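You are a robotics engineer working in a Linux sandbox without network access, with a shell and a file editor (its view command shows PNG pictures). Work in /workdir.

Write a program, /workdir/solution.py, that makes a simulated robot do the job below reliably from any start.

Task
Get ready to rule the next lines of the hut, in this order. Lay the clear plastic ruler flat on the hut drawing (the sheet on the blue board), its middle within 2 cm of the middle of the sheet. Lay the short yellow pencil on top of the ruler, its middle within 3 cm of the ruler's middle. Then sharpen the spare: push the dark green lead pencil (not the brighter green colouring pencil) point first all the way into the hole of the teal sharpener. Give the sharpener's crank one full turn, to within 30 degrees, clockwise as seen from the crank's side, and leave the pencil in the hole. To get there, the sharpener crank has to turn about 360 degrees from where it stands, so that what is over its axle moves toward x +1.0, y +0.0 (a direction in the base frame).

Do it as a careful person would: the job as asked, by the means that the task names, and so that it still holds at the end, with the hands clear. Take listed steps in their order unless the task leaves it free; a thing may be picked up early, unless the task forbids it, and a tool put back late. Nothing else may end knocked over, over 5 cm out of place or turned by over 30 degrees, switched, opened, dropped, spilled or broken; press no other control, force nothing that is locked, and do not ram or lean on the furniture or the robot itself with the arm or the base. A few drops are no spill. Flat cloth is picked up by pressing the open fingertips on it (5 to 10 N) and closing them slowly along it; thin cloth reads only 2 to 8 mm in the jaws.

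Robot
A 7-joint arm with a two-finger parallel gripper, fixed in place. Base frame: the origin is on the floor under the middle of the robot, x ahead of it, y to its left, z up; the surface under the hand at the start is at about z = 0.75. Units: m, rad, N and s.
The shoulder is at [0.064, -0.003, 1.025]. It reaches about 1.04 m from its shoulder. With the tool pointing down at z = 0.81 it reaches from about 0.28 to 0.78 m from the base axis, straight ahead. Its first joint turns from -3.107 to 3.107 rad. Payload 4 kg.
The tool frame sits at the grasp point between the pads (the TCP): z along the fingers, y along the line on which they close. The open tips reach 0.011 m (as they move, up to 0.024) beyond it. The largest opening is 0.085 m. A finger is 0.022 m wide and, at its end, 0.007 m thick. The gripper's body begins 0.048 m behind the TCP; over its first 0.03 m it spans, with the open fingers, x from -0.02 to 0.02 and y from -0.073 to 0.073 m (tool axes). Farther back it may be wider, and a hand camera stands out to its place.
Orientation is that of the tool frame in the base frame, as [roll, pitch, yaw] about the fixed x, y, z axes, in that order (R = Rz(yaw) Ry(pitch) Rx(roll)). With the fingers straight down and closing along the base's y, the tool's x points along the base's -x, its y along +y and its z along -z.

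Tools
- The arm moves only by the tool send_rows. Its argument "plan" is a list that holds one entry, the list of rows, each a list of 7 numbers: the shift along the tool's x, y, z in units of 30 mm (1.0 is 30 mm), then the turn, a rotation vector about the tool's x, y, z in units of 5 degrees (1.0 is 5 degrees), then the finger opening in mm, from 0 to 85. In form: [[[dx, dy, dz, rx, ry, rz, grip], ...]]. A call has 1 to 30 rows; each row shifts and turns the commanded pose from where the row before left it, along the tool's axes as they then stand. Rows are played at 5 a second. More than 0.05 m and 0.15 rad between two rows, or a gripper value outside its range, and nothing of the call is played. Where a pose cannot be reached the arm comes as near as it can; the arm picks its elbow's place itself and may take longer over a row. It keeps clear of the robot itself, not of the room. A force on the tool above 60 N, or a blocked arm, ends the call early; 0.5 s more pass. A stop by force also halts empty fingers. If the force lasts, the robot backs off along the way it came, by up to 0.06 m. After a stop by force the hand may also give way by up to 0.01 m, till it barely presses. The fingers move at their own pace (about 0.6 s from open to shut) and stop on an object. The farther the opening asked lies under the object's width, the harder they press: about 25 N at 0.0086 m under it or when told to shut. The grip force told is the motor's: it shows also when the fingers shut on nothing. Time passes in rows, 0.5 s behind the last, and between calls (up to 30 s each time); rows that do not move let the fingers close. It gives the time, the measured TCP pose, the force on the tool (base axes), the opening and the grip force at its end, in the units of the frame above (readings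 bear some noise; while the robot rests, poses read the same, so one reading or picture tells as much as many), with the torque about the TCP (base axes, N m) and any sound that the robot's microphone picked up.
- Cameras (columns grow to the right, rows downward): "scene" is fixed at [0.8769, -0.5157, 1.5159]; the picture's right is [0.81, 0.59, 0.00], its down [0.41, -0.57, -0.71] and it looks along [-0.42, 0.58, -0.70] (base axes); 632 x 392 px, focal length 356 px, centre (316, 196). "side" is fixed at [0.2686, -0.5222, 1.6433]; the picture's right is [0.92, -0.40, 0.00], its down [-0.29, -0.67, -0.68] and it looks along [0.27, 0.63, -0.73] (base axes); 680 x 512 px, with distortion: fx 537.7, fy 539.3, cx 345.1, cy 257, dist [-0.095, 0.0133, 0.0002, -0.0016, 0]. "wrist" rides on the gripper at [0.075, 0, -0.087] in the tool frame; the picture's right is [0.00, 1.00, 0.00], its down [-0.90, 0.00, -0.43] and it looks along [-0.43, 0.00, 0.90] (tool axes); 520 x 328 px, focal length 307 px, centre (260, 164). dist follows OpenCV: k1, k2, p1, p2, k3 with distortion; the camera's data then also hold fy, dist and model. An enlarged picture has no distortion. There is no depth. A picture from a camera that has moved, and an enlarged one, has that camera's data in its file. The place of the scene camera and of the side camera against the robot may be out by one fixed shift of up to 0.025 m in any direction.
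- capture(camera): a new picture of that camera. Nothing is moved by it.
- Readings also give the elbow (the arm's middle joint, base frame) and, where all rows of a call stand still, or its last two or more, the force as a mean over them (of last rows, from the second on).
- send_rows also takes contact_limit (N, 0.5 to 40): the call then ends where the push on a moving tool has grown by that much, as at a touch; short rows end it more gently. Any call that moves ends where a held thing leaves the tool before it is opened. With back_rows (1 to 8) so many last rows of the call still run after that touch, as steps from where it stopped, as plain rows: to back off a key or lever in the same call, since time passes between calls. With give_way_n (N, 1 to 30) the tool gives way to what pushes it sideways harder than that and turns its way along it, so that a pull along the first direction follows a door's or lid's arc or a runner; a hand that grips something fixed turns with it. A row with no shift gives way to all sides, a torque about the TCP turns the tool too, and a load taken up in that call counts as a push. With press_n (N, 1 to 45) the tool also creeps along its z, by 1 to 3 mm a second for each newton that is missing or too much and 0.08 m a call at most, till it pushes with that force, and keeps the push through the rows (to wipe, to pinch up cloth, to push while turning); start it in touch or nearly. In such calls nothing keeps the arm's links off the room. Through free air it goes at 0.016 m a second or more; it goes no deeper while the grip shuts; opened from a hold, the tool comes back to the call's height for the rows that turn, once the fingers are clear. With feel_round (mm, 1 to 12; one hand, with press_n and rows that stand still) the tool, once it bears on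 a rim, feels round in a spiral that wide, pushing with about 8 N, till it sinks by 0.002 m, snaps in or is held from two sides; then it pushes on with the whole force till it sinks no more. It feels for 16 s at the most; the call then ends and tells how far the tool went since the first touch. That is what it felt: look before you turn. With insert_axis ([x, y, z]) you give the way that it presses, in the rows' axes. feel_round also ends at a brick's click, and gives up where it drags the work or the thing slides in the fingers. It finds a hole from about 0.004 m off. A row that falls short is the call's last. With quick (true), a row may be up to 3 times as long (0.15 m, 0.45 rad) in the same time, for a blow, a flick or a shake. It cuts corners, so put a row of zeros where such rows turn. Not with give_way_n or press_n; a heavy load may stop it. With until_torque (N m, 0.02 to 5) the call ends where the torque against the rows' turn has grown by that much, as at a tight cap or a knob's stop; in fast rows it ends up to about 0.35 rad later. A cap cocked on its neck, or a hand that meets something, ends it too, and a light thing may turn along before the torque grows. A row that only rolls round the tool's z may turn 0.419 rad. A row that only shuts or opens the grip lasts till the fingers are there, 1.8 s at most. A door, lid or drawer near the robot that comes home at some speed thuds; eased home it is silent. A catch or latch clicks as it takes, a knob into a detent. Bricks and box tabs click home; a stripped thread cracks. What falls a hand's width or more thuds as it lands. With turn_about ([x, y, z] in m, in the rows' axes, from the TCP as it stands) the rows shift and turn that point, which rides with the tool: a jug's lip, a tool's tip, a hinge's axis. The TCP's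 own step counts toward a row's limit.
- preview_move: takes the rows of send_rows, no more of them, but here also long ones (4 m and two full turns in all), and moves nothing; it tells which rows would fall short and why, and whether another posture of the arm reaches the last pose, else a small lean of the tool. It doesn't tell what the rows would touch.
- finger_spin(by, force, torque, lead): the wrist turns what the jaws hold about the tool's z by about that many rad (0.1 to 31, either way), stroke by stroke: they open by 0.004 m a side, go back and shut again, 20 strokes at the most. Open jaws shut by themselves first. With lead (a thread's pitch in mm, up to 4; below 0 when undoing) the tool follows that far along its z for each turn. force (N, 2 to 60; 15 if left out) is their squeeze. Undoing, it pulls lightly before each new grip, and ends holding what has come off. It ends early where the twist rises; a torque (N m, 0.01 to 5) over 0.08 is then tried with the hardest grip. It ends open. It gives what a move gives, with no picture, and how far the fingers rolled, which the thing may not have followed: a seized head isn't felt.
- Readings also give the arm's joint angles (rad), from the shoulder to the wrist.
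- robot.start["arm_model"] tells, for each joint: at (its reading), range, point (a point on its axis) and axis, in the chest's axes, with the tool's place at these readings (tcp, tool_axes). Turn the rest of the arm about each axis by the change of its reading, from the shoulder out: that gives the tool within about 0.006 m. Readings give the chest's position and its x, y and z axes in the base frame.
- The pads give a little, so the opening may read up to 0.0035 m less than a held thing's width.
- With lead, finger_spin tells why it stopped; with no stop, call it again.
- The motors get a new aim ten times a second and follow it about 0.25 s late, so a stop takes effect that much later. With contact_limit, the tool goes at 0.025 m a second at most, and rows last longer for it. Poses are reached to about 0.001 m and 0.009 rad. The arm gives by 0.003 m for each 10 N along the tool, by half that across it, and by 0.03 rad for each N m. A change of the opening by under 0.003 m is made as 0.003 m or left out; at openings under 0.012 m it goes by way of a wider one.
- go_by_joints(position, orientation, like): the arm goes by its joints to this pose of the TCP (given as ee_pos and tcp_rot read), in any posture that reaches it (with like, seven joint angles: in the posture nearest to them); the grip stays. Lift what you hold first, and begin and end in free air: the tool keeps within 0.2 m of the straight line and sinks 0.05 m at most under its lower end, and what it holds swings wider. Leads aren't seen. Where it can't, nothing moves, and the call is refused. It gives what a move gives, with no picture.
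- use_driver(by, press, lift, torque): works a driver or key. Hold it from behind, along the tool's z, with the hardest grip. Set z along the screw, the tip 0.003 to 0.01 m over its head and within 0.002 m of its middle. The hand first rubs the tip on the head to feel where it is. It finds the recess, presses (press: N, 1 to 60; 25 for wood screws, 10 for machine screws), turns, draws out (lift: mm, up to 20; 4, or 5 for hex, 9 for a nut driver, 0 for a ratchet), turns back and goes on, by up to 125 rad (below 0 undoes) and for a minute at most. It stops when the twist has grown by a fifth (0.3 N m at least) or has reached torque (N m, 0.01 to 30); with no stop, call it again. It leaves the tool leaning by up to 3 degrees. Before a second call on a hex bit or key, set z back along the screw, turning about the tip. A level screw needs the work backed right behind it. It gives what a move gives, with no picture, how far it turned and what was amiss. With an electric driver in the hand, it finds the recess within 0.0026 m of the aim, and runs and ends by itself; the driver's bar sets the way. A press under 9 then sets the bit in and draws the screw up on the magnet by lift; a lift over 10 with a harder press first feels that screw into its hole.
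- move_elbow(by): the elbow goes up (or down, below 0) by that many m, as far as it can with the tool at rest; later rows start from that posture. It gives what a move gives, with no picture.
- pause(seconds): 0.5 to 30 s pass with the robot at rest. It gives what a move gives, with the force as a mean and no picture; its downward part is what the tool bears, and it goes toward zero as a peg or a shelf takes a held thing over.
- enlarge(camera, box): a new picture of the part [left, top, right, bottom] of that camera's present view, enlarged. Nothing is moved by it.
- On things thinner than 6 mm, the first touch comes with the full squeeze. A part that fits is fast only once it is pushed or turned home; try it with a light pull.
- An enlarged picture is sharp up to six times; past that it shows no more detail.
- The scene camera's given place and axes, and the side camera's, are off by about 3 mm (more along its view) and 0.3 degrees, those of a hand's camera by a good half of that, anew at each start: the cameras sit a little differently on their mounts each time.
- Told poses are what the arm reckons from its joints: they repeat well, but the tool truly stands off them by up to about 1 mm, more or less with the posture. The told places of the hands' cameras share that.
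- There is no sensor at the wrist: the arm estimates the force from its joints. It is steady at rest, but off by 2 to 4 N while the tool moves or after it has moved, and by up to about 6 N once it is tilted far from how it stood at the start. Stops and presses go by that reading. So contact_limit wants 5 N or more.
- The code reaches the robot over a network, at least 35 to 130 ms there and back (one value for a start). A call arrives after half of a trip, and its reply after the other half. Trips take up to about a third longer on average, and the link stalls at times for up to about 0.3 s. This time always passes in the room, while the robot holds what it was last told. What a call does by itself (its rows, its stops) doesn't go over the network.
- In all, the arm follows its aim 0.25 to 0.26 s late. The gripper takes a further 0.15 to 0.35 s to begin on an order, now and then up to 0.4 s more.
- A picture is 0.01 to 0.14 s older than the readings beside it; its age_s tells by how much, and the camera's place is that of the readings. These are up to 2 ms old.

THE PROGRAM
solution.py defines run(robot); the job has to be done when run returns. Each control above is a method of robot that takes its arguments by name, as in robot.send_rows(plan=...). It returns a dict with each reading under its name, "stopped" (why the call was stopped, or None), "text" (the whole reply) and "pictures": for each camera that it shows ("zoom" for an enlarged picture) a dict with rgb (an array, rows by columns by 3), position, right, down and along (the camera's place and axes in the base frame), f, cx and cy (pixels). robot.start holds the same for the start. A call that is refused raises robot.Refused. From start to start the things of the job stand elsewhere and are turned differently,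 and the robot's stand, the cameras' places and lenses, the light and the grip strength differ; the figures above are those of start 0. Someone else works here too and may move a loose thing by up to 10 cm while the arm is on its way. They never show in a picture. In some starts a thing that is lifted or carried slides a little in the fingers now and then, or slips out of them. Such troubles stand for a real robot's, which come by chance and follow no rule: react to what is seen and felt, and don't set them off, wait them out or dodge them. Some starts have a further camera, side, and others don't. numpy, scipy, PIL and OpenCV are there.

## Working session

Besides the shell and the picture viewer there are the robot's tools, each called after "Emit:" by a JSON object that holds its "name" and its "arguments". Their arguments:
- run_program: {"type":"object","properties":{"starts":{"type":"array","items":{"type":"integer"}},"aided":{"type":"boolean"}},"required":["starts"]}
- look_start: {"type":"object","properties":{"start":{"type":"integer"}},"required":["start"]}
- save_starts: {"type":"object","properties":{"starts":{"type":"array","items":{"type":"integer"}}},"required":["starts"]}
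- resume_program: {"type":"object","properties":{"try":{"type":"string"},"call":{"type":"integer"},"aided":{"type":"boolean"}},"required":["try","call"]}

Start 0 reads:
time_s: 0.0
ee_pos: [0.2459, 0.2851, 1.1366]
tcp_rot: [3.141, 0.0, -3.142]
contact_force: [0.0, 0.0, 0.0]
ft_torque: [0.0, 0.0, 0.0]
width: 0.085
finger_force: 0.1
joint angles: [0.953, 0.063, -0.04, 1.503, 0.002, 1.574, 2.149]
elbow: [0.0802, 0.018, 1.4449]
chest position: [-0.0001, -0.0001, 1.0251]
chest axes: [[1.0, -0.0002, 0.0], [0.0002, 1.0, 0.0], [0.0, 0.0, 1.0]]
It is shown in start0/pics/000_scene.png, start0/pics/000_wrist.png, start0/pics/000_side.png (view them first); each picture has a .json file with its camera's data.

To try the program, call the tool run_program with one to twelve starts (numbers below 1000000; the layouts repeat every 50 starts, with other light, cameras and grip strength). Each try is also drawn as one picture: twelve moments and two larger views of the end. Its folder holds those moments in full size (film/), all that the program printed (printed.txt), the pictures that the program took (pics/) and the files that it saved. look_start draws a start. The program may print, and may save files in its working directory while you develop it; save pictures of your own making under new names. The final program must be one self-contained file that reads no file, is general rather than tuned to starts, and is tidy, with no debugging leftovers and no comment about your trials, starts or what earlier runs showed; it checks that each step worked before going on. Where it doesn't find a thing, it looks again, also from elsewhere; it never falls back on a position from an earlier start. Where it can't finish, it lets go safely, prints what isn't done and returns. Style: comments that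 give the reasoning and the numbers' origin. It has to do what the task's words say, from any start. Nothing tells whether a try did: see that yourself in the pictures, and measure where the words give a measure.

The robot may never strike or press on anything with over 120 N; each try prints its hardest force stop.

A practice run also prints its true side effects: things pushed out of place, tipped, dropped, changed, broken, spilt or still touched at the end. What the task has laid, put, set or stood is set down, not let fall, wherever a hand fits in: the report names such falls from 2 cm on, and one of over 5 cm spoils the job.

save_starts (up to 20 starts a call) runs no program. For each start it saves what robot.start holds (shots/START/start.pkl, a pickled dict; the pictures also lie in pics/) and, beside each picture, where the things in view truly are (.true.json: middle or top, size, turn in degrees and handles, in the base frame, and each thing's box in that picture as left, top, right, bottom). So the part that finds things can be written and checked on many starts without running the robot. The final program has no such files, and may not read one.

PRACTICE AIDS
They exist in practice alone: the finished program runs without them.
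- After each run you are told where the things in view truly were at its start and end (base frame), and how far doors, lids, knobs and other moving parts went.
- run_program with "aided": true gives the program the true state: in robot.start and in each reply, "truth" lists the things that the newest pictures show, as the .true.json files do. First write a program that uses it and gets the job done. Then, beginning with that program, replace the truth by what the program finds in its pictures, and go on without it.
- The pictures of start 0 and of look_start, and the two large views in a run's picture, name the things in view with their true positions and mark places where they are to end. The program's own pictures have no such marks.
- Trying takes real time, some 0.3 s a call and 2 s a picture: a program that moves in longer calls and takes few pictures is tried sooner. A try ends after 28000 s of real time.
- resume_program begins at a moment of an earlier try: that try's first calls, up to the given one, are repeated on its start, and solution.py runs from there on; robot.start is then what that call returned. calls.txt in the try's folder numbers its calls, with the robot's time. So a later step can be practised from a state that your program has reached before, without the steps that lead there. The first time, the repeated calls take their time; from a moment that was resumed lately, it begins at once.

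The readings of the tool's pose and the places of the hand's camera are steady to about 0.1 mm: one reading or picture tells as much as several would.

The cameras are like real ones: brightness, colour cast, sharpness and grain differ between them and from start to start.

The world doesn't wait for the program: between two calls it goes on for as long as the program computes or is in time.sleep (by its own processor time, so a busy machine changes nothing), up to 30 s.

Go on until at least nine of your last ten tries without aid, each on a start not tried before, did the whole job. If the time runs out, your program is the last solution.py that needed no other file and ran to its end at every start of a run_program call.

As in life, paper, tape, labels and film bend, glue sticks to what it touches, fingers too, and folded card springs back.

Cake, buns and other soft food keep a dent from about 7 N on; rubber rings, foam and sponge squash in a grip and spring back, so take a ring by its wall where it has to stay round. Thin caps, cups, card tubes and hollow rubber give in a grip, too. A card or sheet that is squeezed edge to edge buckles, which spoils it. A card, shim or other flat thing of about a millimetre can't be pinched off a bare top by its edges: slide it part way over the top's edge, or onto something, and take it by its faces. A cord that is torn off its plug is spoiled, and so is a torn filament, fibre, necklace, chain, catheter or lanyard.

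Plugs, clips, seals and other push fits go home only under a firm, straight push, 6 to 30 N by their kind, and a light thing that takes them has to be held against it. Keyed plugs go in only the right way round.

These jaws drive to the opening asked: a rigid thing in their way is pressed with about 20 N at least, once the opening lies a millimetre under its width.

```bash
cd /workdir; ls -laR . | head -50; cat start0/pics/*.json; nproc; python3 -c "import numpy, scipy, cv2; print(numpy.__version__, scipy.__version__, cv2.__version__)"; python3 --version; pip list 2>/dev/null
```

```text
.:
total 16
drwxr-xr-x  4 agent agent 4096 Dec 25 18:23 .
drwxr-xr-x 22 root  root  4096 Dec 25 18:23 ..
drwxr-xr-x  2 agent agent 4096 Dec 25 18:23 pics
drwxr-xr-x  3 agent agent 4096 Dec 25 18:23 start0

./pics:
total 8
drwxr-xr-x 2 agent agent 4096 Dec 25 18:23 .
drwxr-xr-x 4 agent agent 4096 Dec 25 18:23 ..

./start0:
total 12
drwxr-xr-x 3 agent agent 4096 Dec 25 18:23 .
drwxr-xr-x 4 agent agent 4096 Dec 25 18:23 ..
drwxr-xr-x 2 agent agent 4096 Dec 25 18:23 pics

./start0/pics:
total 1136
drwxr-xr-x 2 agent agent   4096 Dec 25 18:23 .
drwxr-xr-x 3 agent agent   4096 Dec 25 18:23 ..
-rw-r--r-- 1 agent agent    198 Jan  1  1970 000_scene.json
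-rw-r--r-- 1 agent agent 404974 Jan  1  1970 000_scene.png
-rw-r--r-- 1 agent agent    277 Jan  1  1970 000_side.json
-rw-r--r-- 1 agent agent 539589 Jan  1  1970 000_side.png
-rw-r--r-- 1 agent agent    195 Jan  1  1970 000_wrist.json
-rw-r--r-- 1 agent agent 192848 Jan  1  1970 000_wrist.png
{"position": [0.8769, -0.5157, 1.5159], "right": [0.8104, 0.5859, 0.0], "down": [0.4123, -0.5702, -0.7106], "along": [-0.4163, 0.5758, -0.7036], "f": 356.1, "cx": 316.0, "cy": 196.0, "age_s": 0.016}{"position": [0.2686, -0.5222, 1.6433], "right": [0.9175, -0.3977, 0.0], "down": [-0.2901, -0.6692, -0.6841], "along": [0.2721, 0.6276, -0.7294], "f": 537.7, "cx": 345.1, "cy": 257.0, "fy": 539.3, "dist": [-0.095, 0.0133, 0.0002, -0.0016, 0], "model": "radial", "age_s": 0.047}{"position": [0.1717, 0.2863, 1.2231], "right": [0.0008, 1.0, 0.0011], "down": [0.9033, -0.0012, 0.4291], "along": [0.4291, 0.0006, -0.9033], "f": 307.4, "cx": 260.0, "cy": 164.0, "age_s": 0.042}2
2.3.5 1.16.1 4.12.0
Python 3.13.15
```

View /workdir/start0/pics/000_scene.png

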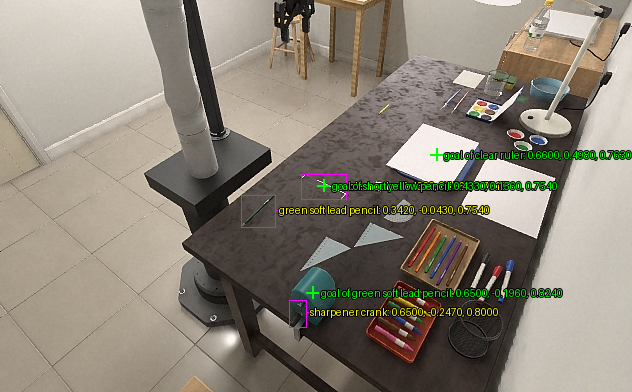

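View /workdir/start0/pics/000_wrist.png

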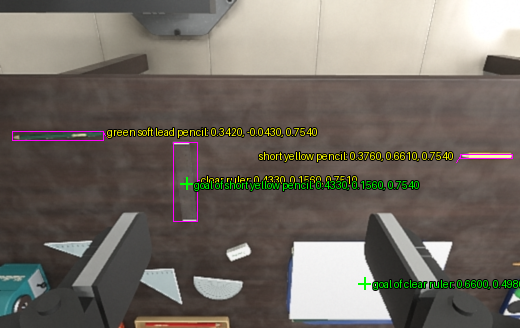

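View /workdir/start0/pics/000_side.png

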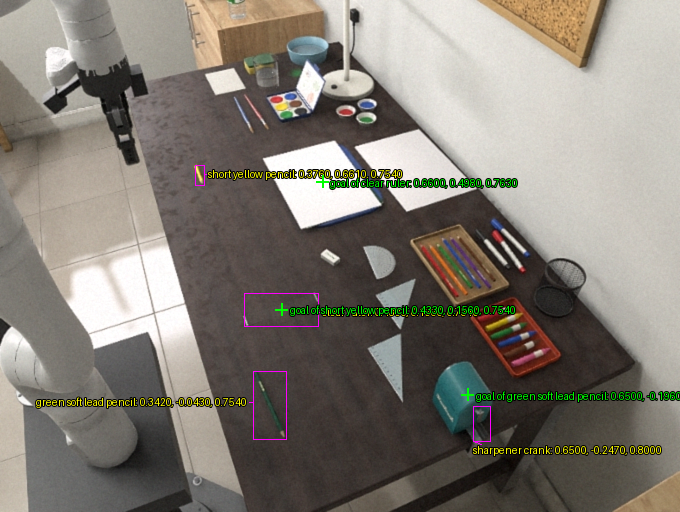

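Emit:
{"name": "save_starts", "arguments": {"starts": [0,1,2,3,4,5,6,7,8,9,10,11,12,13,14,15,16,17,18,19]}}

```text
shots/0: start.pkl, pics/000_scene.true.json, pics/000_wrist.true.json, pics/000_side.true.json
shots/1: start.pkl, pics/000_scene.true.json, pics/000_wrist.true.json, pics/000_side.true.json
shots/2: start.pkl, pics/000_scene.true.json, pics/000_wrist.true.json, pics/000_side.true.json
shots/3: start.pkl, pics/000_scene.true.json, pics/000_wrist.true.json, pics/000_side.true.json
shots/4: start.pkl, pics/000_scene.true.json, pics/000_wrist.true.json, pics/000_side.true.json
shots/5: start.pkl, pics/000_scene.true.json, pics/000_wrist.true.json, pics/000_side.true.json
shots/6: start.pkl, pics/000_scene.true.json, pics/000_wrist.true.json, pics/000_side.true.json
shots/7: start.pkl, pics/000_scene.true.json, pics/000_wrist.true.json, pics/000_side.true.json
shots/8: start.pkl, pics/000_scene.true.json, pics/000_wrist.true.json, pics/000_side.true.json
shots/9: start.pkl, pics/000_scene.true.json, pics/000_wrist.true.json, pics/000_side.true.json
shots/10: start.pkl, pics/000_scene.true.json, pics/000_wrist.true.json, pics/000_side.true.json
shots/11: start.pkl, pics/000_scene.true.json, pics/000_wrist.true.json, pics/000_side.true.json
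shots/12: start.pkl, pics/000_scene.true.json, pics/000_wrist.true.json, pics/000_side.true.json
shots/13: start.pkl, pics/000_scene.true.json, pics/000_wrist.true.json, pics/000_side.true.json
shots/14: start.pkl, pics/000_scene.true.json, pics/000_wrist.true.json, pics/000_side.true.json
shots/15: start.pkl, pics/000_scene.true.json, pics/000_wrist.true.json, pics/000_side.true.json
shots/16: start.pkl, pics/000_scene.true.json, pics/000_wrist.true.json, pics/000_side.true.json
shots/17: start.pkl, pics/000_scene.true.json, pics/000_wrist.true.json, pics/000_side.true.json
shots/18: start.pkl, pics/000_scene.true.json, pics/000_wrist.true.json, pics/000_side.true.json
shots/19: start.pkl, pics/000_scene.true.json, pics/000_wrist.true.json, pics/000_side.true.json
```

```bash
cd /workdir; ls -R shots/0; cat shots/0/pics/000_scene.true.json; echo; cat shots/0/pics/000_wrist.true.json; echo; python3 -c "
import pickle
d=pickle.load(open('shots/0/start.pkl','rb'))
for k,v in d.items():
    if k=='pictures':
        for c,p in v.items(): print(c,{a:(b if a!='rgb' else b.shape) for a,b in p.items()})
    else: print(k,v)
"
```

```text
shots/0:
pics
start.pkl

shots/0/pics:
000_scene.json
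000_scene.png
000_scene.true.json
000_side.json
000_side.png
000_side.true.json
000_wrist.json
000_wrist.png
000_wrist.true.json
{"time_s": 0.0, "things": [{"name": "clear ruler", "centre": [0.433, 0.156, 0.751], "size": [0.157, 0.028, 0.002], "yaw": 0.0, "tilt": 0, "foot_top_z": [0.75, 0.752], "box": [301, 174, 346, 199]}, {"name": "green writing pad", "top": [0.66, 0.498, 0.763], "size": [0.3, 0.22], "yaw": -90.0}, {"name": "short yellow pencil", "centre": [0.376, 0.661, 0.754], "size": [0.086, 0.008, 0.007], "yaw": -90.0, "tilt": 0, "foot_top_z": [0.75, 0.757]}, {"name": "green soft lead pencil", "centre": [0.342, -0.043, 0.754], "size": [0.15, 0.008, 0.007], "yaw": -87.0, "tilt": 0, "foot_top_z": [0.75, 0.757], "box": [241, 195, 275, 227]}, {"name": "hole of the pencil sharpener", "top": [0.65, -0.196, 0.824], "size": [0.01, 0.01], "yaw": -90.0}, {"name": "sharpener crank", "centre": [0.65, -0.247, 0.8], "handles": [[0.65, -0.257, 0.789]], "moves": "turns", "axis": [0.0, 1.0, 0.0], "pivot": [0.65, -0.227, 0.824], "now": 0.0, "shut_open": [0.0, 360.0], "box": [289, 300, 306, 327]}]}
{"time_s": 0.0, "things": [{"name": "clear ruler", "centre": [0.433, 0.156, 0.751], "size": [0.157, 0.028, 0.002], "yaw": 0.0, "tilt": 0, "foot_top_z": [0.75, 0.752], "box": [173, 142, 197, 221]}, {"name": "green writing pad", "top": [0.66, 0.498, 0.763], "size": [0.3, 0.22], "yaw": -90.0}, {"name": "short yellow pencil", "centre": [0.376, 0.661, 0.754], "size": [0.086, 0.008, 0.007], "yaw": -90.0, "tilt": 0, "foot_top_z": [0.75, 0.757], "box": [460, 154, 512, 158]}, {"name": "green soft lead pencil", "centre": [0.342, -0.043, 0.754], "size": [0.15, 0.008, 0.007], "yaw": -87.0, "tilt": 0, "foot_top_z": [0.75, 0.757], "box": [12, 131, 103, 140]}, {"name": "hole of the pencil sharpener", "top":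 [0.65, -0.196, 0.824], "size": [0.01, 0.01], "yaw": -90.0}, {"name": "sharpener crank", "centre": [0.65, -0.247, 0.8], "handles": [[0.65, -0.257, 0.789]], "moves": "turns", "axis": [0.0, 1.0, 0.0], "pivot": [0.65, -0.227, 0.824], "now": 0.0, "shut_open": [0.0, 360.0]}]}
stopped None
text time_s: 0.0
ee_pos: [0.2459, 0.2851, 1.1366]
tcp_rot: [3.141, 0.0, -3.142]
contact_force: [0.0, 0.0, 0.0]
ft_torque: [0.0, 0.0, 0.0]
width: 0.085
finger_force: 0.1
joint angles: [0.953, 0.063, -0.04, 1.503, 0.002, 1.574, 2.149]
elbow: [0.0802, 0.018, 1.4449]
chest position: [-0.0001, -0.0001, 1.0251]
chest axes: [[1.0, -0.0002, 0.0], [0.0002, 1.0, 0.0], [0.0, 0.0, 1.0]]
time_s 0.0
ee_pos [0.2459, 0.2851, 1.1366]
tcp_rot [3.141, 0.0, -3.142]
contact_force [0.0, 0.0, 0.0]
ft_torque [0.0, 0.0, 0.0]
width 0.085
finger_force 0.1
joint angles [0.953, 0.063, -0.04, 1.503, 0.002, 1.574, 2.149]
elbow [0.0802, 0.018, 1.4449]
chest position [-0.0001, -0.0001, 1.0251]
chest axes [[1.0, -0.0002, 0.0], [0.0002, 1.0, 0.0], [0.0, 0.0, 1.0]]
scene {'position': array([ 0.8769, -0.5157,  1.5159]), 'right': array([0.8104, 0.5859, 0.    ]), 'down': array([ 0.4123, -0.5702, -0.7106]), 'along': array([-0.4163,  0.5758, -0.7036]), 'f': 356.1, 'cx': 316.0, 'cy': 196.0, 'age_s': 0.016, 'rgb': (392, 632, 3)}
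wrist {'position': array([0.1717, 0.2863, 1.2231]), 'right': array([8.0e-04, 1.0e+00, 1.1e-03]), 'down': array([ 0.9033, -0.0012,  0.4291]), 'along': array([ 4.291e-01,  6.000e-04, -9.033e-01]), 'f': 307.4, 'cx': 260.0, 'cy': 164.0, 'age_s': 0.042, 'rgb': (328, 520, 3)}
side {'position': array([ 0.2686, -0.5222,  1.6433]), 'right': array([ 0.9175, -0.3977,  0.    ]), 'down': array([-0.2901, -0.6692, -0.6841]), 'along': array([ 0.2721,  0.6276, -0.7294]), 'f': 537.7, 'cx': 345.1, 'cy': 257.0, 'fy': 539.3, 'dist': array([-0.095 ,  0.0133,  0.0002, -0.0016,  0.    ]), 'model': 'radial', 'age_s': 0.047, 'rgb': (512, 680, 3)}
arm_model {'at': [0.95278, 0.06336, -0.03927, 1.50343, 0.00227, 1.57516, 2.14902], 'range': [[-3.05433, 3.05433], [-2.19911, 2.19911], [-3.05433, 3.05433], [0.03491, 2.53073], [-3.05433, 3.05433], [-2.04204, 2.04204], [-3.05433, 3.05433]], 'point': [[0.06, 0.0, -0.1284], [0.0644, -0.0031, 0.0], [0.0773, 0.0041, 0.21], [0.0797, 0.0184, 0.4199], [0.1884, 0.1964, 0.4208], [0.2461, 0.2851, 0.4212], [0.2459, 0.2852, 0.2537]], 'axis': [[0.0, 0.0, 1.0], [-0.815, 0.5794, 0.0], [-0.0367, -0.0516, -0.998], [-0.8371, 0.547, 0.0025], [-0.547, -0.8371, -0.004], [-0.8371, 0.547, 0.0002], [0.0004, 0.0001, 1.0]], 'slides': [False, False, False, False, False, False, False], 'tcp': [0.2459, 0.2852, 0.1117], 'tool_axes': [[-1.0, 0.0005, 0.0004], [0.0005, 1.0, -0.0001], [-0.0004, -0.0001, -1.0]]}
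```

Emit:
{"name": "save_starts", "arguments": {"starts": [20,21,22,23,24,25,26,27,28,29,30,31,32,33,34]}}

```text
shots/20: start.pkl, pics/000_scene.true.json, pics/000_wrist.true.json, pics/000_side.true.json
shots/21: start.pkl, pics/000_scene.true.json, pics/000_wrist.true.json, pics/000_side.true.json
shots/22: start.pkl, pics/000_scene.true.json, pics/000_wrist.true.json, pics/000_side.true.json
shots/23: start.pkl, pics/000_scene.true.json, pics/000_wrist.true.json, pics/000_side.true.json
shots/24: start.pkl, pics/000_scene.true.json, pics/000_wrist.true.json, pics/000_side.true.json
shots/25: start.pkl, pics/000_scene.true.json, pics/000_wrist.true.json, pics/000_side.true.json
shots/26: start.pkl, pics/000_scene.true.json, pics/000_wrist.true.json, pics/000_side.true.json
shots/27: start.pkl, pics/000_scene.true.json, pics/000_wrist.true.json, pics/000_side.true.json
shots/28: start.pkl, pics/000_scene.true.json, pics/000_wrist.true.json, pics/000_side.true.json
shots/29: start.pkl, pics/000_scene.true.json, pics/000_wrist.true.json, pics/000_side.true.json
shots/30: start.pkl, pics/000_scene.true.json, pics/000_wrist.true.json, pics/000_side.true.json
shots/31: start.pkl, pics/000_scene.true.json, pics/000_wrist.true.json, pics/000_side.true.json
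shots/32: start.pkl, pics/000_scene.true.json, pics/000_wrist.true.json, pics/000_side.true.json
shots/33: start.pkl, pics/000_scene.true.json, pics/000_wrist.true.json, pics/000_side.true.json
shots/34: start.pkl, pics/000_scene.true.json, pics/000_wrist.true.json, pics/000_side.true.json
```

```bash
cd /workdir; cat > summ.py <<'E'
import json,pickle,glob,os
for s in sorted(int(x) for x in os.listdir('shots')):
    d=pickle.load(open(f'shots/{s}/start.pkl','rb'))
    th={}
    for f in glob.glob(f'shots/{s}/pics/*.true.json'):
        for t in json.load(open(f))['things']: th.setdefault(t['name'],t)
    o=f"{s:2d} {len(d['pictures'])} ee{d['ee_pos']} "
    for n,t in th.items():
        if 'crank' in n: o+=f"| piv{t['pivot']} h{t['handles'][0]} ax{t['axis']} {t['now']}"
        else: o+=f"| {n[:8]} {t.get('centre',t.get('top'))} {t['yaw']} "
    print(o)
E
python3 summ.py
```

```text
 0 3 ee[0.2459, 0.2851, 1.1366] | clear ru [0.433, 0.156, 0.751] 0.0 | green wr [0.66, 0.498, 0.763] -90.0 | short ye [0.376, 0.661, 0.754] -90.0 | green so [0.342, -0.043, 0.754] -87.0 | hole of  [0.65, -0.196, 0.824] -90.0 | piv[0.65, -0.227, 0.824] h[0.65, -0.257, 0.789] ax[0.0, 1.0, 0.0] 0.0
 1 3 ee[0.4223, -0.1611, 1.1192] | clear ru [0.265, 0.161, 0.751] 0.0 | green wr [0.61, 0.548, 0.763] -90.0 | short ye [0.481, 0.532, 0.754] -90.0 | green so [0.421, -0.016, 0.754] 83.0 | hole of  [0.6, -0.146, 0.824] -90.0 | piv[0.6, -0.176, 0.824] h[0.6, -0.206, 0.789] ax[0.0, 1.0, 0.0] 0.0| long set [0.549, -0.016, 0.751] -86.0 
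 2 3 ee[0.3727, 0.0516, 1.1425] | clear ru [0.399, 0.182, 0.751] 0.0 | green wr [0.66, 0.548, 0.763] -90.0 | short ye [0.377, 0.524, 0.754] -90.0 | green so [0.455, -0.078, 0.754] 104.0 | hole of  [0.65, -0.146, 0.824] -90.0 | piv[0.65, -0.177, 0.824] h[0.65, -0.207, 0.789] ax[0.0, 1.0, 0.0] 0.0| long set [0.599, -0.016, 0.751] -86.0 Traceback (most recent call last):
  File "/workdir/summ.py", line 10, in <module>
    else: o+=f"| {n[:8]} {t.get('centre',t.get('top'))} {t['yaw']} "
                                                         ~^^^^^^^
KeyError: 'yaw'
```

```bash
cd /workdir; sed -i "s/{t\['yaw'\]}/{t.get('yaw')}/" summ.py; python3 summ.py; cat shots/3/pics/000_scene.true.json
```

```text
 0 3 ee[0.2459, 0.2851, 1.1366] | clear ru [0.433, 0.156, 0.751] 0.0 | green wr [0.66, 0.498, 0.763] -90.0 | short ye [0.376, 0.661, 0.754] -90.0 | green so [0.342, -0.043, 0.754] -87.0 | hole of  [0.65, -0.196, 0.824] -90.0 | piv[0.65, -0.227, 0.824] h[0.65, -0.257, 0.789] ax[0.0, 1.0, 0.0] 0.0
 1 3 ee[0.4223, -0.1611, 1.1192] | clear ru [0.265, 0.161, 0.751] 0.0 | green wr [0.61, 0.548, 0.763] -90.0 | short ye [0.481, 0.532, 0.754] -90.0 | green so [0.421, -0.016, 0.754] 83.0 | hole of  [0.6, -0.146, 0.824] -90.0 | piv[0.6, -0.176, 0.824] h[0.6, -0.206, 0.789] ax[0.0, 1.0, 0.0] 0.0| long set [0.549, -0.016, 0.751] -86.0 
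 2 3 ee[0.3727, 0.0516, 1.1425] | clear ru [0.399, 0.182, 0.751] 0.0 | green wr [0.66, 0.548, 0.763] -90.0 | short ye [0.377, 0.524, 0.754] -90.0 | green so [0.455, -0.078, 0.754] 104.0 | hole of  [0.65, -0.146, 0.824] -90.0 | piv[0.65, -0.177, 0.824] h[0.65, -0.207, 0.789] ax[0.0, 1.0, 0.0] 0.0| long set [0.599, -0.016, 0.751] -86.0 
 3 3 ee[0.4191, 0.309, 1.1002] | clear ru [0.356, 0.345, 0.751] 0.0 | green wr [0.61, 0.548, 0.763] -90.0 | short ye [0.27, 0.511, 0.754] -90.0 | green so [0.511, 0.166, 0.754] -53.0 | hole of  [0.6, -0.146, 0.824] -90.0 | piv[0.6, -0.177, 0.824] h[0.6, -0.207, 0.789] ax[0.0, 1.0, 0.0] 0.0| white er [0.53, 0.295, 0.756] -65.0 | lamp sha [0.634, 0.592, 1.272] None | protract [0.636, 0.247, 0.751] -98.0 | even-sid [0.633, 0.114, 0.751] -86.0 
 4 3 ee[0.4262, 0.172, 1.105] | clear ru [0.455, 0.423, 0.751] 0.0 | green wr [0.66, 0.548, 0.763] -90.0 | short ye [0.256, 0.421, 0.754] -90.0 | green so [0.307, 0.106, 0.754] 2.0 | hole of  [0.65, -0.146, 0.824] -90.0 | piv[0.65, -0.177, 0.824] h[0.65, -0.207, 0.789] ax[0.0, 1.0, 0.0] 0.0| white er [0.58, 0.295, 0.756] -65.0 | long set [0.599, -0.016, 0.751] -86.0 | even-sid [0.683, 0.114, 0.751] -86.0 | protract [0.686, 0.247, 0.751] -98.0 
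 5 3 ee[0.4594, 0.0076, 1.0544] | clear ru [0.29, 0.124, 0.751] 0.0 | green wr [0.61, 0.448, 0.763] -90.0 | short ye [0.283, 0.581, 0.754] -90.0 | green so [0.467, 0.01, 0.754] 19.0 | hole of  [0.6, -0.246, 0.824] -90.0 | piv[0.6, -0.277, 0.824] h[0.6, -0.307, 0.789] ax[0.0, 1.0, 0.0] 0.0| long set [0.549, -0.116, 0.751] -86.0 | even-sid [0.633, 0.014, 0.751] -86.0 | white er [0.53, 0.195, 0.756] -65.0 | protract [0.636, 0.147, 0.751] -98.0 | shavings [0.6, -0.236, 0.768] None | red colo [0.735, 0.069, 0.758] 89.0 | right ta [0.415, 0.02, 0.647] None | orange c [0.754, 0.062, 0.758] 90.0 | green co [0.773, 0.066, 0.758] 91.0 | red wax  [0.783, -0.09, 0.759] -2.0 
 6 3 ee[0.3141, -0.2813, 1.1028] | clear ru [0.342, 0.417, 0.751] 0.0 | green wr [0.61, 0.398, 0.763] -90.0 | short ye [0.236, 0.53, 0.754] -90.0 | green so [0.345, -0.243, 0.754] -135.0 | hole of  [0.6, -0.296, 0.824] -90.0 | piv[0.6, -0.327, 0.824] h[0.6, -0.357, 0.789] ax[0.0, 1.0, 0.0] 0.0| long set [0.549, -0.166, 0.751] -86.0 | shavings [0.6, -0.286, 0.768] None 
 7 3 ee[0.4554, -0.062, 1.1173] | clear ru [0.437, 0.319, 0.751] 0.0 | green wr [0.66, 0.548, 0.763] -90.0 | short ye [0.313, 0.578, 0.754] -90.0 | green so [0.308, 0.103, 0.754] -134.0 | hole of  [0.65, -0.146, 0.824] -90.0 | piv[0.65, -0.177, 0.824] h[0.65, -0.207, 0.789] ax[0.0, 1.0, 0.0] 0.0| long set [0.599, -0.016, 0.751] -86.0 | shavings [0.65, -0.136, 0.768] None 
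 8 3 ee[0.3634, 0.0973, 1.1434] | clear ru [0.368, 0.206, 0.751] 0.0 | green wr [0.66, 0.548, 0.763] -90.0 | short ye [0.494, 0.318, 0.754] -90.0 | green so [0.428, 0.054, 0.754] -142.0 | hole of  [0.65, -0.146, 0.824] -90.0 | piv[0.65, -0.177, 0.824] h[0.65, -0.207, 0.789] ax[0.0, 1.0, 0.0] 0.0
 9 3 ee[0.4566, 0.0565, 1.1028] | clear ru [0.52, 0.061, 0.751] -45.0 | green wr [0.924, -0.008, 0.763] -135.0 | short ye [0.718, 0.214, 0.754] -135.0 | green so [0.442, -0.209, 0.754] -126.0 | hole of  [0.427, -0.492, 0.824] -135.0 | piv[0.406, -0.514, 0.824] h[0.384, -0.535, 0.789] ax[0.71, 0.71, 0.0] 0.0
10 3 ee[0.2576, 0.274, 1.1122] | clear ru [0.388, 0.383, 0.751] 0.0 | green wr [0.61, 0.498, 0.763] -90.0 | short ye [0.306, 0.295, 0.754] -90.0 | green so [0.333, -0.016, 0.754] 63.0 | hole of  [0.6, -0.196, 0.824] -90.0 | piv[0.6, -0.227, 0.824] h[0.6, -0.257, 0.789] ax[0.0, 1.0, 0.0] 0.0| white er [0.53, 0.245, 0.756] -65.0 
11 3 ee[0.4476, -0.1056, 1.0632] | clear ru [0.466, 0.342, 0.751] 0.0 | green wr [0.66, 0.548, 0.763] -90.0 | short ye [0.288, 0.554, 0.754] -90.0 | green so [0.338, 0.071, 0.754] 81.0 | hole of  [0.65, -0.146, 0.824] -90.0 | piv[0.65, -0.177, 0.824] h[0.65, -0.207, 0.789] ax[0.0, 1.0, 0.0] 0.0| long set [0.599, -0.016, 0.751] -86.0 | shavings [0.65, -0.136, 0.768] None | even-sid [0.683, 0.114, 0.751] -86.0 
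12 3 ee[0.4386, -0.3208, 1.0596] | clear ru [0.605, -0.035, 0.751] -45.0 | green wr [0.924, -0.008, 0.763] -135.0 | short ye [0.87, 0.241, 0.754] -135.0 | green so [0.417, -0.163, 0.754] 137.0 | hole of  [0.427, -0.492, 0.824] -135.0 | piv[0.406, -0.514, 0.824] h[0.384, -0.535, 0.789] ax[0.71, 0.71, 0.0] 0.0| long set [0.483, -0.364, 0.751] -131.0 | shavings [0.434, -0.485, 0.768] None | even-sid [0.635, -0.331, 0.751] -131.0 | green wa [0.634, -0.544, 0.759] -45.0 | red wax  [0.667, -0.511, 0.759] -47.0 | yellow w [0.653, -0.53, 0.759] -43.0 | blue wax [0.621, -0.563, 0.759] -47.0 | brown wa [0.602, -0.576, 0.759] -43.0 | orange c [0.626, -0.555, 0.757] -135.0 | pink wax [0.588, -0.595, 0.759] -45.0 
13 3 ee[0.1942, 0.3219, 1.1005] | clear ru [0.311, 0.396, 0.751] 0.0 | green wr [0.66, 0.548, 0.763] -90.0 | short ye [0.284, 0.5, 0.754] -90.0 | green so [0.466, 0.32, 0.754] 68.0 | hole of  [0.65, -0.146, 0.824] -90.0 | piv[0.65, -0.177, 0.824] h[0.65, -0.207, 0.789] ax[0.0, 1.0, 0.0] 0.0
14 3 ee[0.4137, 0.2724, 1.0894] | clear ru [0.368, 0.37, 0.751] 0.0 | green wr [0.66, 0.548, 0.763] -90.0 | short ye [0.398, 0.58, 0.754] -90.0 | green so [0.4, 0.19, 0.754] -18.0 | hole of  [0.65, -0.146, 0.824] -90.0 | piv[0.65, -0.176, 0.824] h[0.65, -0.206, 0.789] ax[0.0, 1.0, 0.0] 0.0| white er [0.58, 0.295, 0.756] -65.0 | protract [0.686, 0.247, 0.751] -98.0 | even-sid [0.683, 0.115, 0.751] -86.0 
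15 3 ee[0.4454, -0.1605, 1.0564] | clear ru [0.423, 0.378, 0.751] 0.0 | green wr [0.66, 0.498, 0.763] -90.0 | short ye [0.27, 0.628, 0.754] -90.0 | green so [0.481, 0.091, 0.754] -114.0 | hole of  [0.65, -0.196, 0.824] -90.0 | piv[0.65, -0.226, 0.824] h[0.65, -0.256, 0.789] ax[0.0, 1.0, 0.0] 0.0| shavings [0.65, -0.186, 0.768] None | long set [0.599, -0.066, 0.751] -86.0 | even-sid [0.683, 0.065, 0.751] -86.0 
16 3 ee[0.3738, 0.2746, 1.1441] | clear ru [0.321, 0.069, 0.751] 0.0 | green wr [0.61, 0.398, 0.763] -90.0 | short ye [0.289, 0.56, 0.754] -90.0 | green so [0.458, 0.045, 0.754] -61.0 | hole of  [0.6, -0.296, 0.824] -90.0 | piv[0.6, -0.327, 0.824] h[0.6, -0.357, 0.789] ax[0.0, 1.0, 0.0] 0.0| lamp sha [0.634, 0.442, 1.272] None | white er [0.53, 0.145, 0.756] -65.0 
17 3 ee[0.454, 0.0725, 1.0677] | clear ru [0.304, 0.088, 0.751] 0.0 | green wr [0.61, 0.448, 0.763] -90.0 | short ye [0.404, 0.551, 0.754] -90.0 | green so [0.425, -0.184, 0.754] -94.0 | hole of  [0.6, -0.246, 0.824] -90.0 | piv[0.6, -0.277, 0.824] h[0.6, -0.307, 0.789] ax[0.0, 1.0, 0.0] 0.0| white er [0.53, 0.195, 0.756] -65.0 | even-sid [0.633, 0.014, 0.751] -86.0 | long set [0.549, -0.116, 0.751] -86.0 | protract [0.636, 0.147, 0.751] -98.0 | red colo [0.735, 0.069, 0.758] 89.0 | orange c [0.754, 0.062, 0.758] 90.0 | green co [0.773, 0.066, 0.758] 91.0 
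18 3 ee[0.4158, 0.1949, 1.1214] | clear ru [0.39, 0.457, 0.751] 0.0 | green wr [0.61, 0.498, 0.763] -90.0 | short ye [0.263, 0.656, 0.754] -90.0 | green so [0.425, 0.17, 0.754] 19.0 | hole of  [0.6, -0.196, 0.824] -90.0 | piv[0.6, -0.227, 0.824] h[0.6, -0.257, 0.789] ax[0.0, 1.0, 0.0] 0.0| white er [0.53, 0.245, 0.756] -65.0 | protract [0.636, 0.197, 0.751] -98.0 | even-sid [0.633, 0.064, 0.751] -86.0 | lamp sha [0.634, 0.542, 1.272] None 
19 3 ee[0.457, -0.0503, 1.0616] | clear ru [0.259, 0.599, 0.751] 0.0 | green wr [0.61, 0.548, 0.763] -90.0 | short ye [0.444, 0.464, 0.754] -90.0 | green so [0.324, 0.07, 0.754] 76.0 | hole of  [0.6, -0.146, 0.824] -90.0 | piv[0.6, -0.177, 0.824] h[0.6, -0.207, 0.789] ax[0.0, 1.0, 0.0] 0.0| long set [0.549, -0.016, 0.751] -86.0 | shavings [0.6, -0.136, 0.768] None | even-sid [0.633, 0.114, 0.751] -86.0 | green wa [0.783, -0.036, 0.759] 0.0 | brown wa [0.783, -0.082, 0.759] 2.0 | blue wax [0.787, -0.059, 0.759] -2.0 | red wax  [0.783, 0.01, 0.759] -2.0 | yellow w [0.787, -0.013, 0.759] 2.0 | pink wax [0.787, -0.105, 0.759] 0.0 | orange c [0.785, -0.05, 0.757] -90.0 
20 3 ee[0.2437, 0.2869, 1.1243] | clear ru [0.375, 0.627, 0.751] 0.0 | green wr [0.66, 0.548, 0.763] -90.0 | short ye [0.457, 0.352, 0.754] -90.0 | green so [0.369, 0.054, 0.754] 72.0 | hole of  [0.65, -0.146, 0.824] -90.0 | piv[0.65, -0.177, 0.824] h[0.65, -0.207, 0.789] ax[0.0, 1.0, 0.0] 0.0
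21 3 ee[0.3787, -0.303, 1.1359] | clear ru [0.313, 0.172, 0.751] 0.0 | green wr [0.66, 0.498, 0.763] -90.0 | short ye [0.352, 0.49, 0.754] -90.0 | green so [0.429, -0.123, 0.754] 161.0 | hole of  [0.65, -0.196, 0.824] -90.0 | piv[0.65, -0.227, 0.824] h[0.65, -0.257, 0.789] ax[0.0, 1.0, 0.0] 0.0
22 3 ee[0.4518, 0.0875, 1.1046] | clear ru [0.413, 0.25, 0.751] 0.0 | green wr [0.61, 0.498, 0.763] -90.0 | short ye [0.225, 0.5, 0.754] -90.0 | green so [0.402, -0.148, 0.754] 49.0 | hole of  [0.6, -0.196, 0.824] -90.0 | piv[0.6, -0.227, 0.824] h[0.6, -0.257, 0.789] ax[0.0, 1.0, 0.0] 0.0| long set [0.549, -0.066, 0.751] -86.0 | even-sid [0.633, 0.064, 0.751] -86.0 | white er [0.53, 0.245, 0.756] -65.0 | protract [0.636, 0.197, 0.751] -98.0 | red colo [0.735, 0.119, 0.758] 89.0 
23 3 ee[0.4644, 0.27, 1.0479] | clear ru [0.469, 0.189, 0.751] 0.0 | green wr [0.66, 0.548, 0.763] -90.0 | short ye [0.354, 0.46, 0.754] -90.0 | green so [0.305, 0.003, 0.754] 1.0 | hole of  [0.65, -0.146, 0.824] -90.0 | piv[0.65, -0.177, 0.824] h[0.65, -0.207, 0.789] ax[0.0, 1.0, 0.0] 0.0| white er [0.58, 0.295, 0.756] -65.0 | protract [0.686, 0.247, 0.751] -98.0 | even-sid [0.683, 0.114, 0.751] -86.0 | long set [0.599, -0.016, 0.751] -86.0 | drawing  [0.655, 0.55, 0.763] None | red colo [0.785, 0.169, 0.758] 89.0 | lamp sha [0.684, 0.592, 1.272] None 
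24 3 ee[0.3702, 0.2423, 1.1438] | clear ru [0.445, 0.334, 0.751] 0.0 | green wr [0.66, 0.648, 0.763] -90.0 | short ye [0.354, 0.644, 0.754] -90.0 | green so [0.283, 0.321, 0.754] 121.0 | hole of  [0.65, -0.046, 0.824] -90.0 | piv[0.65, -0.077, 0.824] h[0.65, -0.107, 0.789] ax[0.0, 1.0, 0.0] 0.0
25 3 ee[0.3478, 0.3134, 1.1032] | clear ru [0.266, 0.497, 0.751] 0.0 | green wr [0.61, 0.498, 0.763] -90.0 | short ye [0.352, 0.573, 0.754] -90.0 | green so [0.318, 0.066, 0.754] -98.0 | hole of  [0.6, -0.196, 0.824] -90.0 | piv[0.6, -0.227, 0.824] h[0.6, -0.257, 0.789] ax[0.0, 1.0, 0.0] 0.0| white er [0.53, 0.245, 0.756] -65.0 | lamp sha [0.634, 0.542, 1.272] None 
26 3 ee[0.3889, 0.2844, 1.041] | clear ru [0.403, 0.584, 0.751] 0.0 | green wr [0.66, 0.548, 0.763] -90.0 | short ye [0.407, 0.329, 0.754] -90.0 | green so [0.483, 0.345, 0.754] -111.0 | hole of  [0.65, -0.146, 0.824] -90.0 | piv[0.65, -0.177, 0.824] h[0.65, -0.207, 0.789] ax[0.0, 1.0, 0.0] 0.0| white er [0.58, 0.295, 0.756] -65.0 | protract [0.686, 0.247, 0.751] -98.0 | even-sid [0.683, 0.114, 0.751] -86.0 | long set [0.599, -0.016, 0.751] -86.0 
27 3 ee[0.2552, 0.3612, 1.0744] | clear ru [0.336, 0.41, 0.751] 0.0 | green wr [0.61, 0.548, 0.763] -90.0 | short ye [0.37, 0.633, 0.754] -90.0 | green so [0.314, -0.003, 0.754] -165.0 | hole of  [0.6, -0.146, 0.824] -90.0 | piv[0.6, -0.177, 0.824] h[0.6, -0.207, 0.789] ax[0.0, 1.0, 0.0] 0.0| white er [0.53, 0.295, 0.756] -65.0 
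28 3 ee[0.3479, 0.3001, 1.101] | clear ru [0.417, 0.175, 0.751] 0.0 | green wr [0.61, 0.398, 0.763] -90.0 | short ye [0.397, 0.297, 0.754] -90.0 | green so [0.303, -0.123, 0.754] -27.0 | hole of  [0.6, -0.296, 0.824] -90.0 | piv[0.6, -0.327, 0.824] h[0.6, -0.357, 0.789] ax[0.0, 1.0, 0.0] 0.0| lamp sha [0.634, 0.442, 1.272] None | white er [0.53, 0.145, 0.756] -65.0 | drawing  [0.605, 0.4, 0.763] None | blue lap [0.618, 0.399, 0.755] 91.0 
29 3 ee[0.4343, -0.1508, 1.1366] | clear ru [0.261, 0.444, 0.751] 0.0 | green wr [0.61, 0.548, 0.763] -90.0 | short ye [0.435, 0.767, 0.754] -90.0 | green so [0.42, 0.255, 0.754] 65.0 | hole of  [0.6, -0.146, 0.824] -90.0 | piv[0.6, -0.177, 0.824] h[0.6, -0.207, 0.789] ax[0.0, 1.0, 0.0] 0.0| long set [0.549, -0.016, 0.751] -86.0 
30 3 ee[0.4573, -0.0448, 1.1201] | clear ru [0.425, 0.07, 0.751] 0.0 | green wr [0.61, 0.398, 0.763] -90.0 | short ye [0.302, 0.319, 0.754] -90.0 | green so [0.35, -0.023, 0.754] 31.0 | hole of  [0.6, -0.296, 0.824] -90.0 | piv[0.6, -0.327, 0.824] h[0.6, -0.357, 0.789] ax[0.0, 1.0, 0.0] 0.0| long set [0.549, -0.166, 0.751] -86.0 | even-sid [0.633, -0.036, 0.751] -86.0 | white er [0.53, 0.145, 0.756] -65.0 | protract [0.636, 0.097, 0.751] -98.0 | shavings [0.6, -0.286, 0.768] None 
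31 3 ee[0.4281, -0.1416, 1.08] | clear ru [0.383, 0.35, 0.751] 0.0 | green wr [0.61, 0.498, 0.763] -90.0 | short ye [0.275, 0.71, 0.754] -90.0 | green so [0.292, 0.191, 0.754] -110.0 | hole of  [0.6, -0.196, 0.824] -90.0 | piv[0.6, -0.227, 0.824] h[0.6, -0.257, 0.789] ax[0.0, 1.0, 0.0] 0.0| shavings [0.6, -0.186, 0.768] None | long set [0.549, -0.066, 0.751] -86.0 | even-sid [0.633, 0.064, 0.751] -86.0 
32 3 ee[0.4452, 0.1734, 1.0951] | clear ru [0.477, 0.299, 0.751] 0.0 | green wr [0.61, 0.498, 0.763] -90.0 | short ye [0.385, 0.748, 0.754] -90.0 | green so [0.403, 0.213, 0.754] 40.0 | hole of  [0.6, -0.196, 0.824] -90.0 | piv[0.6, -0.227, 0.824] h[0.6, -0.257, 0.789] ax[0.0, 1.0, 0.0] 0.0| white er [0.53, 0.245, 0.756] -65.0 | protract [0.636, 0.197, 0.751] -98.0 | even-sid [0.633, 0.064, 0.751] -86.0 | long set [0.549, -0.066, 0.751] -86.0 | red colo [0.735, 0.119, 0.758] 89.0 | lamp sha [0.634, 0.542, 1.272] None 
33 3 ee[0.408, 0.2391, 1.1195] | clear ru [0.369, 0.166, 0.751] 0.0 | green wr [0.61, 0.448, 0.763] -90.0 | short ye [0.249, 0.494, 0.754] -90.0 | green so [0.335, -0.169, 0.754] 155.0 | hole of  [0.6, -0.246, 0.824] -90.0 | piv[0.6, -0.277, 0.824] h[0.6, -0.307, 0.789] ax[0.0, 1.0, 0.0] 0.0| lamp sha [0.634, 0.492, 1.272] None | white er [0.53, 0.195, 0.756] -65.0 | protract [0.636, 0.147, 0.751] -98.0 
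34 3 ee[0.449, -0.0974, 1.1016] | clear ru [0.305, 0.256, 0.751] 0.0 | green wr [0.66, 0.548, 0.763] -90.0 | short ye [0.458, 0.746, 0.754] -90.0 | green so [0.437, 0.239, 0.754] 85.0 | hole of  [0.65, -0.146, 0.824] -90.0 | piv[0.65, -0.176, 0.824] h[0.65, -0.206, 0.789] ax[0.0, 1.0, 0.0] 0.0| long set [0.599, -0.016, 0.751] -86.0 | shavings [0.65, -0.136, 0.768] None 
{"time_s": 0.0, "things": [{"name": "clear ruler", "centre": [0.356, 0.345, 0.751], "size": [0.157, 0.028, 0.002], "yaw": 0.0, "tilt": 0, "foot_top_z": [0.75, 0.752], "box": [233, 175, 293, 182]}, {"name": "green writing pad", "top": [0.61, 0.548, 0.763], "size": [0.3, 0.22], "yaw": -90.0}, {"name": "short yellow pencil", "centre": [0.27, 0.511, 0.754], "size": [0.086, 0.008, 0.007], "yaw": -90.0, "tilt": 0, "foot_top_z": [0.75, 0.757], "box": [235, 136, 240, 152]}, {"name": "green soft lead pencil", "centre": [0.511, 0.166, 0.754], "size": [0.15, 0.008, 0.007], "yaw": -53.0, "tilt": 0, "foot_top_z": [0.75, 0.757], "box": [303, 204, 344, 238]}, {"name": "hole of the pencil sharpener", "top": [0.6, -0.146, 0.824], "size": [0.01, 0.01], "yaw": -90.0}, {"name": "sharpener crank", "centre": [0.6, -0.197, 0.8], "handles": [[0.6, -0.207, 0.789]], "moves": "turns", "axis": [0.0, 1.0, 0.0], "pivot": [0.6, -0.177, 0.824], "now": 0.0, "shut_open": [0.0, 360.0], "box": [380, 324, 391, 364]}, {"name": "white eraser", "centre": [0.53, 0.295, 0.756], "size": [0.042, 0.02, 0.012], "yaw": -65.0, "tilt": 0, "foot_top_z": [0.75, 0.762], "box": [322, 180, 336, 194]}, {"name": "lamp shade", "centre": [0.634, 0.592, 1.272], "moves": "turns", "axis": [-0.85, 0.52, 0.0], "pivot": [0.634, 0.592, 1.302], "now": -0.0, "shut_open": [-50.0, 50.0]}, {"name": "protractor", "centre": [0.636, 0.247, 0.751], "size": [0.1, 0.057, 0.002],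 "yaw": -98.0, "tilt": 0, "foot_top_z": [0.75, 0.752], "box": [360, 187, 384, 212]}, {"name": "even-sided set square", "centre": [0.633, 0.114, 0.751], "size": [0.1, 0.1, 0.002], "yaw": -86.0, "tilt": 0, "foot_top_z": [0.75, 0.751], "box": [353, 221, 394, 254]}]}
```

Emit:
{"name": "save_starts", "arguments": {"starts": [35,36,37,38,39,40,41,42,43,44,45,46,47,48,49]}}

```text
shots/35: start.pkl, pics/000_scene.true.json, pics/000_wrist.true.json, pics/000_side.true.json
shots/36: start.pkl, pics/000_scene.true.json, pics/000_wrist.true.json, pics/000_side.true.json
shots/37: start.pkl, pics/000_scene.true.json, pics/000_wrist.true.json, pics/000_side.true.json
shots/38: start.pkl, pics/000_scene.true.json, pics/000_wrist.true.json, pics/000_side.true.json
shots/39: start.pkl, pics/000_scene.true.json, pics/000_wrist.true.json, pics/000_side.true.json
shots/40: start.pkl, pics/000_scene.true.json, pics/000_wrist.true.json, pics/000_side.true.json
shots/41: start.pkl, pics/000_scene.true.json, pics/000_wrist.true.json, pics/000_side.true.json
shots/42: start.pkl, pics/000_scene.true.json, pics/000_wrist.true.json, pics/000_side.true.json
shots/43: start.pkl, pics/000_scene.true.json, pics/000_wrist.true.json, pics/000_side.true.json
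shots/44: start.pkl, pics/000_scene.true.json, pics/000_wrist.true.json, pics/000_side.true.json
shots/45: start.pkl, pics/000_scene.true.json, pics/000_wrist.true.json, pics/000_side.true.json
shots/46: start.pkl, pics/000_scene.true.json, pics/000_wrist.true.json, pics/000_side.true.json
shots/47: start.pkl, pics/000_scene.true.json, pics/000_wrist.true.json, pics/000_side.true.json
shots/48: start.pkl, pics/000_scene.true.json, pics/000_wrist.true.json, pics/000_side.true.json
shots/49: start.pkl, pics/000_scene.true.json, pics/000_wrist.true.json, pics/000_side.true.json
```

```bash
cd /workdir; python3 summ.py | tail -15 | cut -c1-330; cat > mont.py <<'E'
import sys,pickle,cv2,numpy as np
cam=sys.argv[1]; ss=[int(x) for x in sys.argv[2].split(',')]; cols=int(sys.argv[3]) if len(sys.argv)>3 else 3
ims=[]
for s in ss:
    d=pickle.load(open(f'shots/{s}/start.pkl','rb'))
    if cam not in d['pictures']: continue
    im=d['pictures'][cam]['rgb'][:,:,::-1].copy()
    cv2.putText(im,str(s),(5,25),0,0.8,(0,255,255),2); ims.append(im)
h=max(i.shape[0] for i in ims);w=max(i.shape[1] for i in ims)
rows=(len(ims)+cols-1)//cols
M=np.zeros((rows*h,cols*w,3),np.uint8)
for k,i in enumerate(ims): M[k//cols*h:k//cols*h+i.shape[0],k%cols*w:k%cols*w+i.shape[1]]=i
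cv2.imwrite('/tmp/m.png',M)
E
python3 mont.py scene 1,2,3,5,6,9,12,24,29
```

```text
35 3 ee[0.2395, 0.2906, 1.112] | clear ru [0.356, 0.226, 0.751] 0.0 | green wr [0.61, 0.498, 0.763] -90.0 | short ye [0.463, 0.472, 0.754] -90.0 | green so [0.492, 0.111, 0.754] 68.0 | hole of  [0.6, -0.196, 0.824] -90.0 | piv[0.6, -0.227, 0.824] h[0.6, -0.257, 0.789] ax[0.0, 1.0, 0.0] 0.0
36 3 ee[0.4189, 0.1901, 1.0986] | clear ru [0.368, 0.21, 0.751] 0.0 | green wr [0.61, 0.498, 0.763] -90.0 | short ye [0.402, 0.549, 0.754] -90.0 | green so [0.291, -0.022, 0.754] -110.0 | hole of  [0.6, -0.196, 0.824] -90.0 | piv[0.6, -0.227, 0.824] h[0.6, -0.257, 0.789] ax[0.0, 1.0, 0.0] 0.0| white er [0.53, 0.245, 0.756] -65.0
37 3 ee[0.4142, -0.1998, 1.0848] | clear ru [0.275, 0.27, 0.751] 0.0 | green wr [0.61, 0.498, 0.763] -90.0 | short ye [0.206, 0.505, 0.754] -90.0 | green so [0.351, -0.136, 0.754] -25.0 | hole of  [0.6, -0.196, 0.824] -90.0 | piv[0.6, -0.227, 0.824] h[0.6, -0.257, 0.789] ax[0.0, 1.0, 0.0] 0.0| shavings [0.6, -0.186, 0.768] None 
38 3 ee[0.5038, -0.2034, 1.0413] | clear ru [0.503, 0.034, 0.751] -45.0 | green wr [0.924, -0.008, 0.763] -135.0 | short ye [0.687, -0.001, 0.754] -135.0 | green so [0.323, -0.139, 0.754] -53.0 | hole of  [0.427, -0.492, 0.824] -135.0 | piv[0.406, -0.514, 0.824] h[0.384, -0.535, 0.789] ax[0.71, 0.71, 0.0] 0.0| long set [0.483, -
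39 3 ee[0.4457, 0.1574, 1.1241] | clear ru [0.399, 0.454, 0.751] 0.0 | green wr [0.61, 0.548, 0.763] -90.0 | short ye [0.226, 0.737, 0.754] -90.0 | green so [0.417, -0.059, 0.754] -154.0 | hole of  [0.6, -0.146, 0.824] -90.0 | piv[0.6, -0.177, 0.824] h[0.6, -0.207, 0.789] ax[0.0, 1.0, 0.0] 0.0| white er [0.53, 0.295, 0.756] -65.
40 3 ee[0.5114, -0.0179, 1.0524] | clear ru [0.312, 0.156, 0.751] 0.0 | green wr [0.61, 0.498, 0.763] -90.0 | short ye [0.215, 0.528, 0.754] -90.0 | green so [0.301, 0.026, 0.754] 147.0 | hole of  [0.6, -0.196, 0.824] -90.0 | piv[0.6, -0.226, 0.824] h[0.6, -0.256, 0.789] ax[0.0, 1.0, 0.0] 0.0| long set [0.549, -0.066, 0.751] -86
41 3 ee[0.4777, 0.2595, 1.0753] | clear ru [0.447, 0.573, 0.751] 0.0 | green wr [0.66, 0.648, 0.763] -90.0 | short ye [0.472, 0.654, 0.754] -90.0 | green so [0.385, 0.261, 0.754] -167.0 | hole of  [0.65, -0.046, 0.824] -90.0 | piv[0.65, -0.077, 0.824] h[0.65, -0.107, 0.789] ax[0.0, 1.0, 0.0] 0.0| white er [0.58, 0.395, 0.756] -6
42 3 ee[0.2963, 0.2321, 1.1256] | clear ru [0.391, 0.276, 0.751] 0.0 | green wr [0.61, 0.498, 0.763] -90.0 | short ye [0.258, 0.527, 0.754] -90.0 | green so [0.413, 0.16, 0.754] 85.0 | hole of  [0.6, -0.196, 0.824] -90.0 | piv[0.6, -0.227, 0.824] h[0.6, -0.257, 0.789] ax[0.0, 1.0, 0.0] 0.0| white er [0.53, 0.245, 0.756] -65.0 
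43 3 ee[0.3755, 0.0228, 1.1371] | clear ru [0.304, 0.385, 0.751] 0.0 | green wr [0.61, 0.398, 0.763] -90.0 | short ye [0.37, 0.586, 0.754] -90.0 | green so [0.3, -0.199, 0.754] -114.0 | hole of  [0.6, -0.296, 0.824] -90.0 | piv[0.6, -0.327, 0.824] h[0.6, -0.357, 0.789] ax[0.0, 1.0, 0.0] 0.0| white er [0.53, 0.145, 0.756] -65.0 
44 3 ee[0.2757, -0.2568, 1.1373] | clear ru [0.285, 0.171, 0.751] 0.0 | green wr [0.61, 0.398, 0.763] -90.0 | short ye [0.393, 0.336, 0.754] -90.0 | green so [0.258, -0.109, 0.754] -42.0 | hole of  [0.6, -0.296, 0.824] -90.0 | piv[0.6, -0.326, 0.824] h[0.6, -0.356, 0.789] ax[0.0, 1.0, 0.0] 0.0
45 3 ee[0.4559, 0.0598, 1.0541] | clear ru [0.337, 0.278, 0.751] 0.0 | green wr [0.66, 0.548, 0.763] -90.0 | short ye [0.527, 0.525, 0.754] -90.0 | green so [0.466, 0.394, 0.754] -98.0 | hole of  [0.65, -0.146, 0.824] -90.0 | piv[0.65, -0.177, 0.824] h[0.65, -0.207, 0.789] ax[0.0, 1.0, 0.0] 0.0| long set [0.599, -0.016, 0.751] -
46 3 ee[0.4944, -0.226, 1.0604] | clear ru [0.51, 0.312, 0.751] 0.0 | green wr [0.61, 0.498, 0.763] -90.0 | short ye [0.413, 0.453, 0.754] -90.0 | green so [0.236, 0.135, 0.754] -78.0 | hole of  [0.6, -0.196, 0.824] -90.0 | piv[0.6, -0.227, 0.824] h[0.6, -0.257, 0.789] ax[0.0, 1.0, 0.0] 0.0| long set [0.549, -0.066, 0.751] -86.0
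47 3 ee[0.4331, 0.1556, 1.042] | clear ru [0.366, 0.331, 0.751] 0.0 | green wr [0.66, 0.548, 0.763] -90.0 | short ye [0.508, 0.368, 0.754] -90.0 | green so [0.465, -0.092, 0.754] 68.0 | hole of  [0.65, -0.146, 0.824] -90.0 | piv[0.65, -0.177, 0.824] h[0.65, -0.207, 0.789] ax[0.0, 1.0, 0.0] 0.0| white er [0.58, 0.295, 0.756] -65.
48 3 ee[0.3849, 0.2516, 1.1433] | clear ru [0.461, 0.446, 0.751] 0.0 | green wr [0.66, 0.648, 0.763] -90.0 | short ye [0.39, 0.73, 0.754] -90.0 | green so [0.501, 0.171, 0.754] 170.0 | hole of  [0.65, -0.046, 0.824] -90.0 | piv[0.65, -0.077, 0.824] h[0.65, -0.107, 0.789] ax[0.0, 1.0, 0.0] 0.0
49 3 ee[0.3832, 0.3245, 1.0444] | clear ru [0.271, 0.166, 0.751] 0.0 | green wr [0.61, 0.498, 0.763] -90.0 | short ye [0.275, 0.573, 0.754] -90.0 | green so [0.351, 0.028, 0.754] 102.0 | hole of  [0.6, -0.196, 0.824] -90.0 | piv[0.6, -0.226, 0.824] h[0.6, -0.256, 0.789] ax[0.0, 1.0, 0.0] 0.0| white er [0.53, 0.245, 0.756] -65.0 
```

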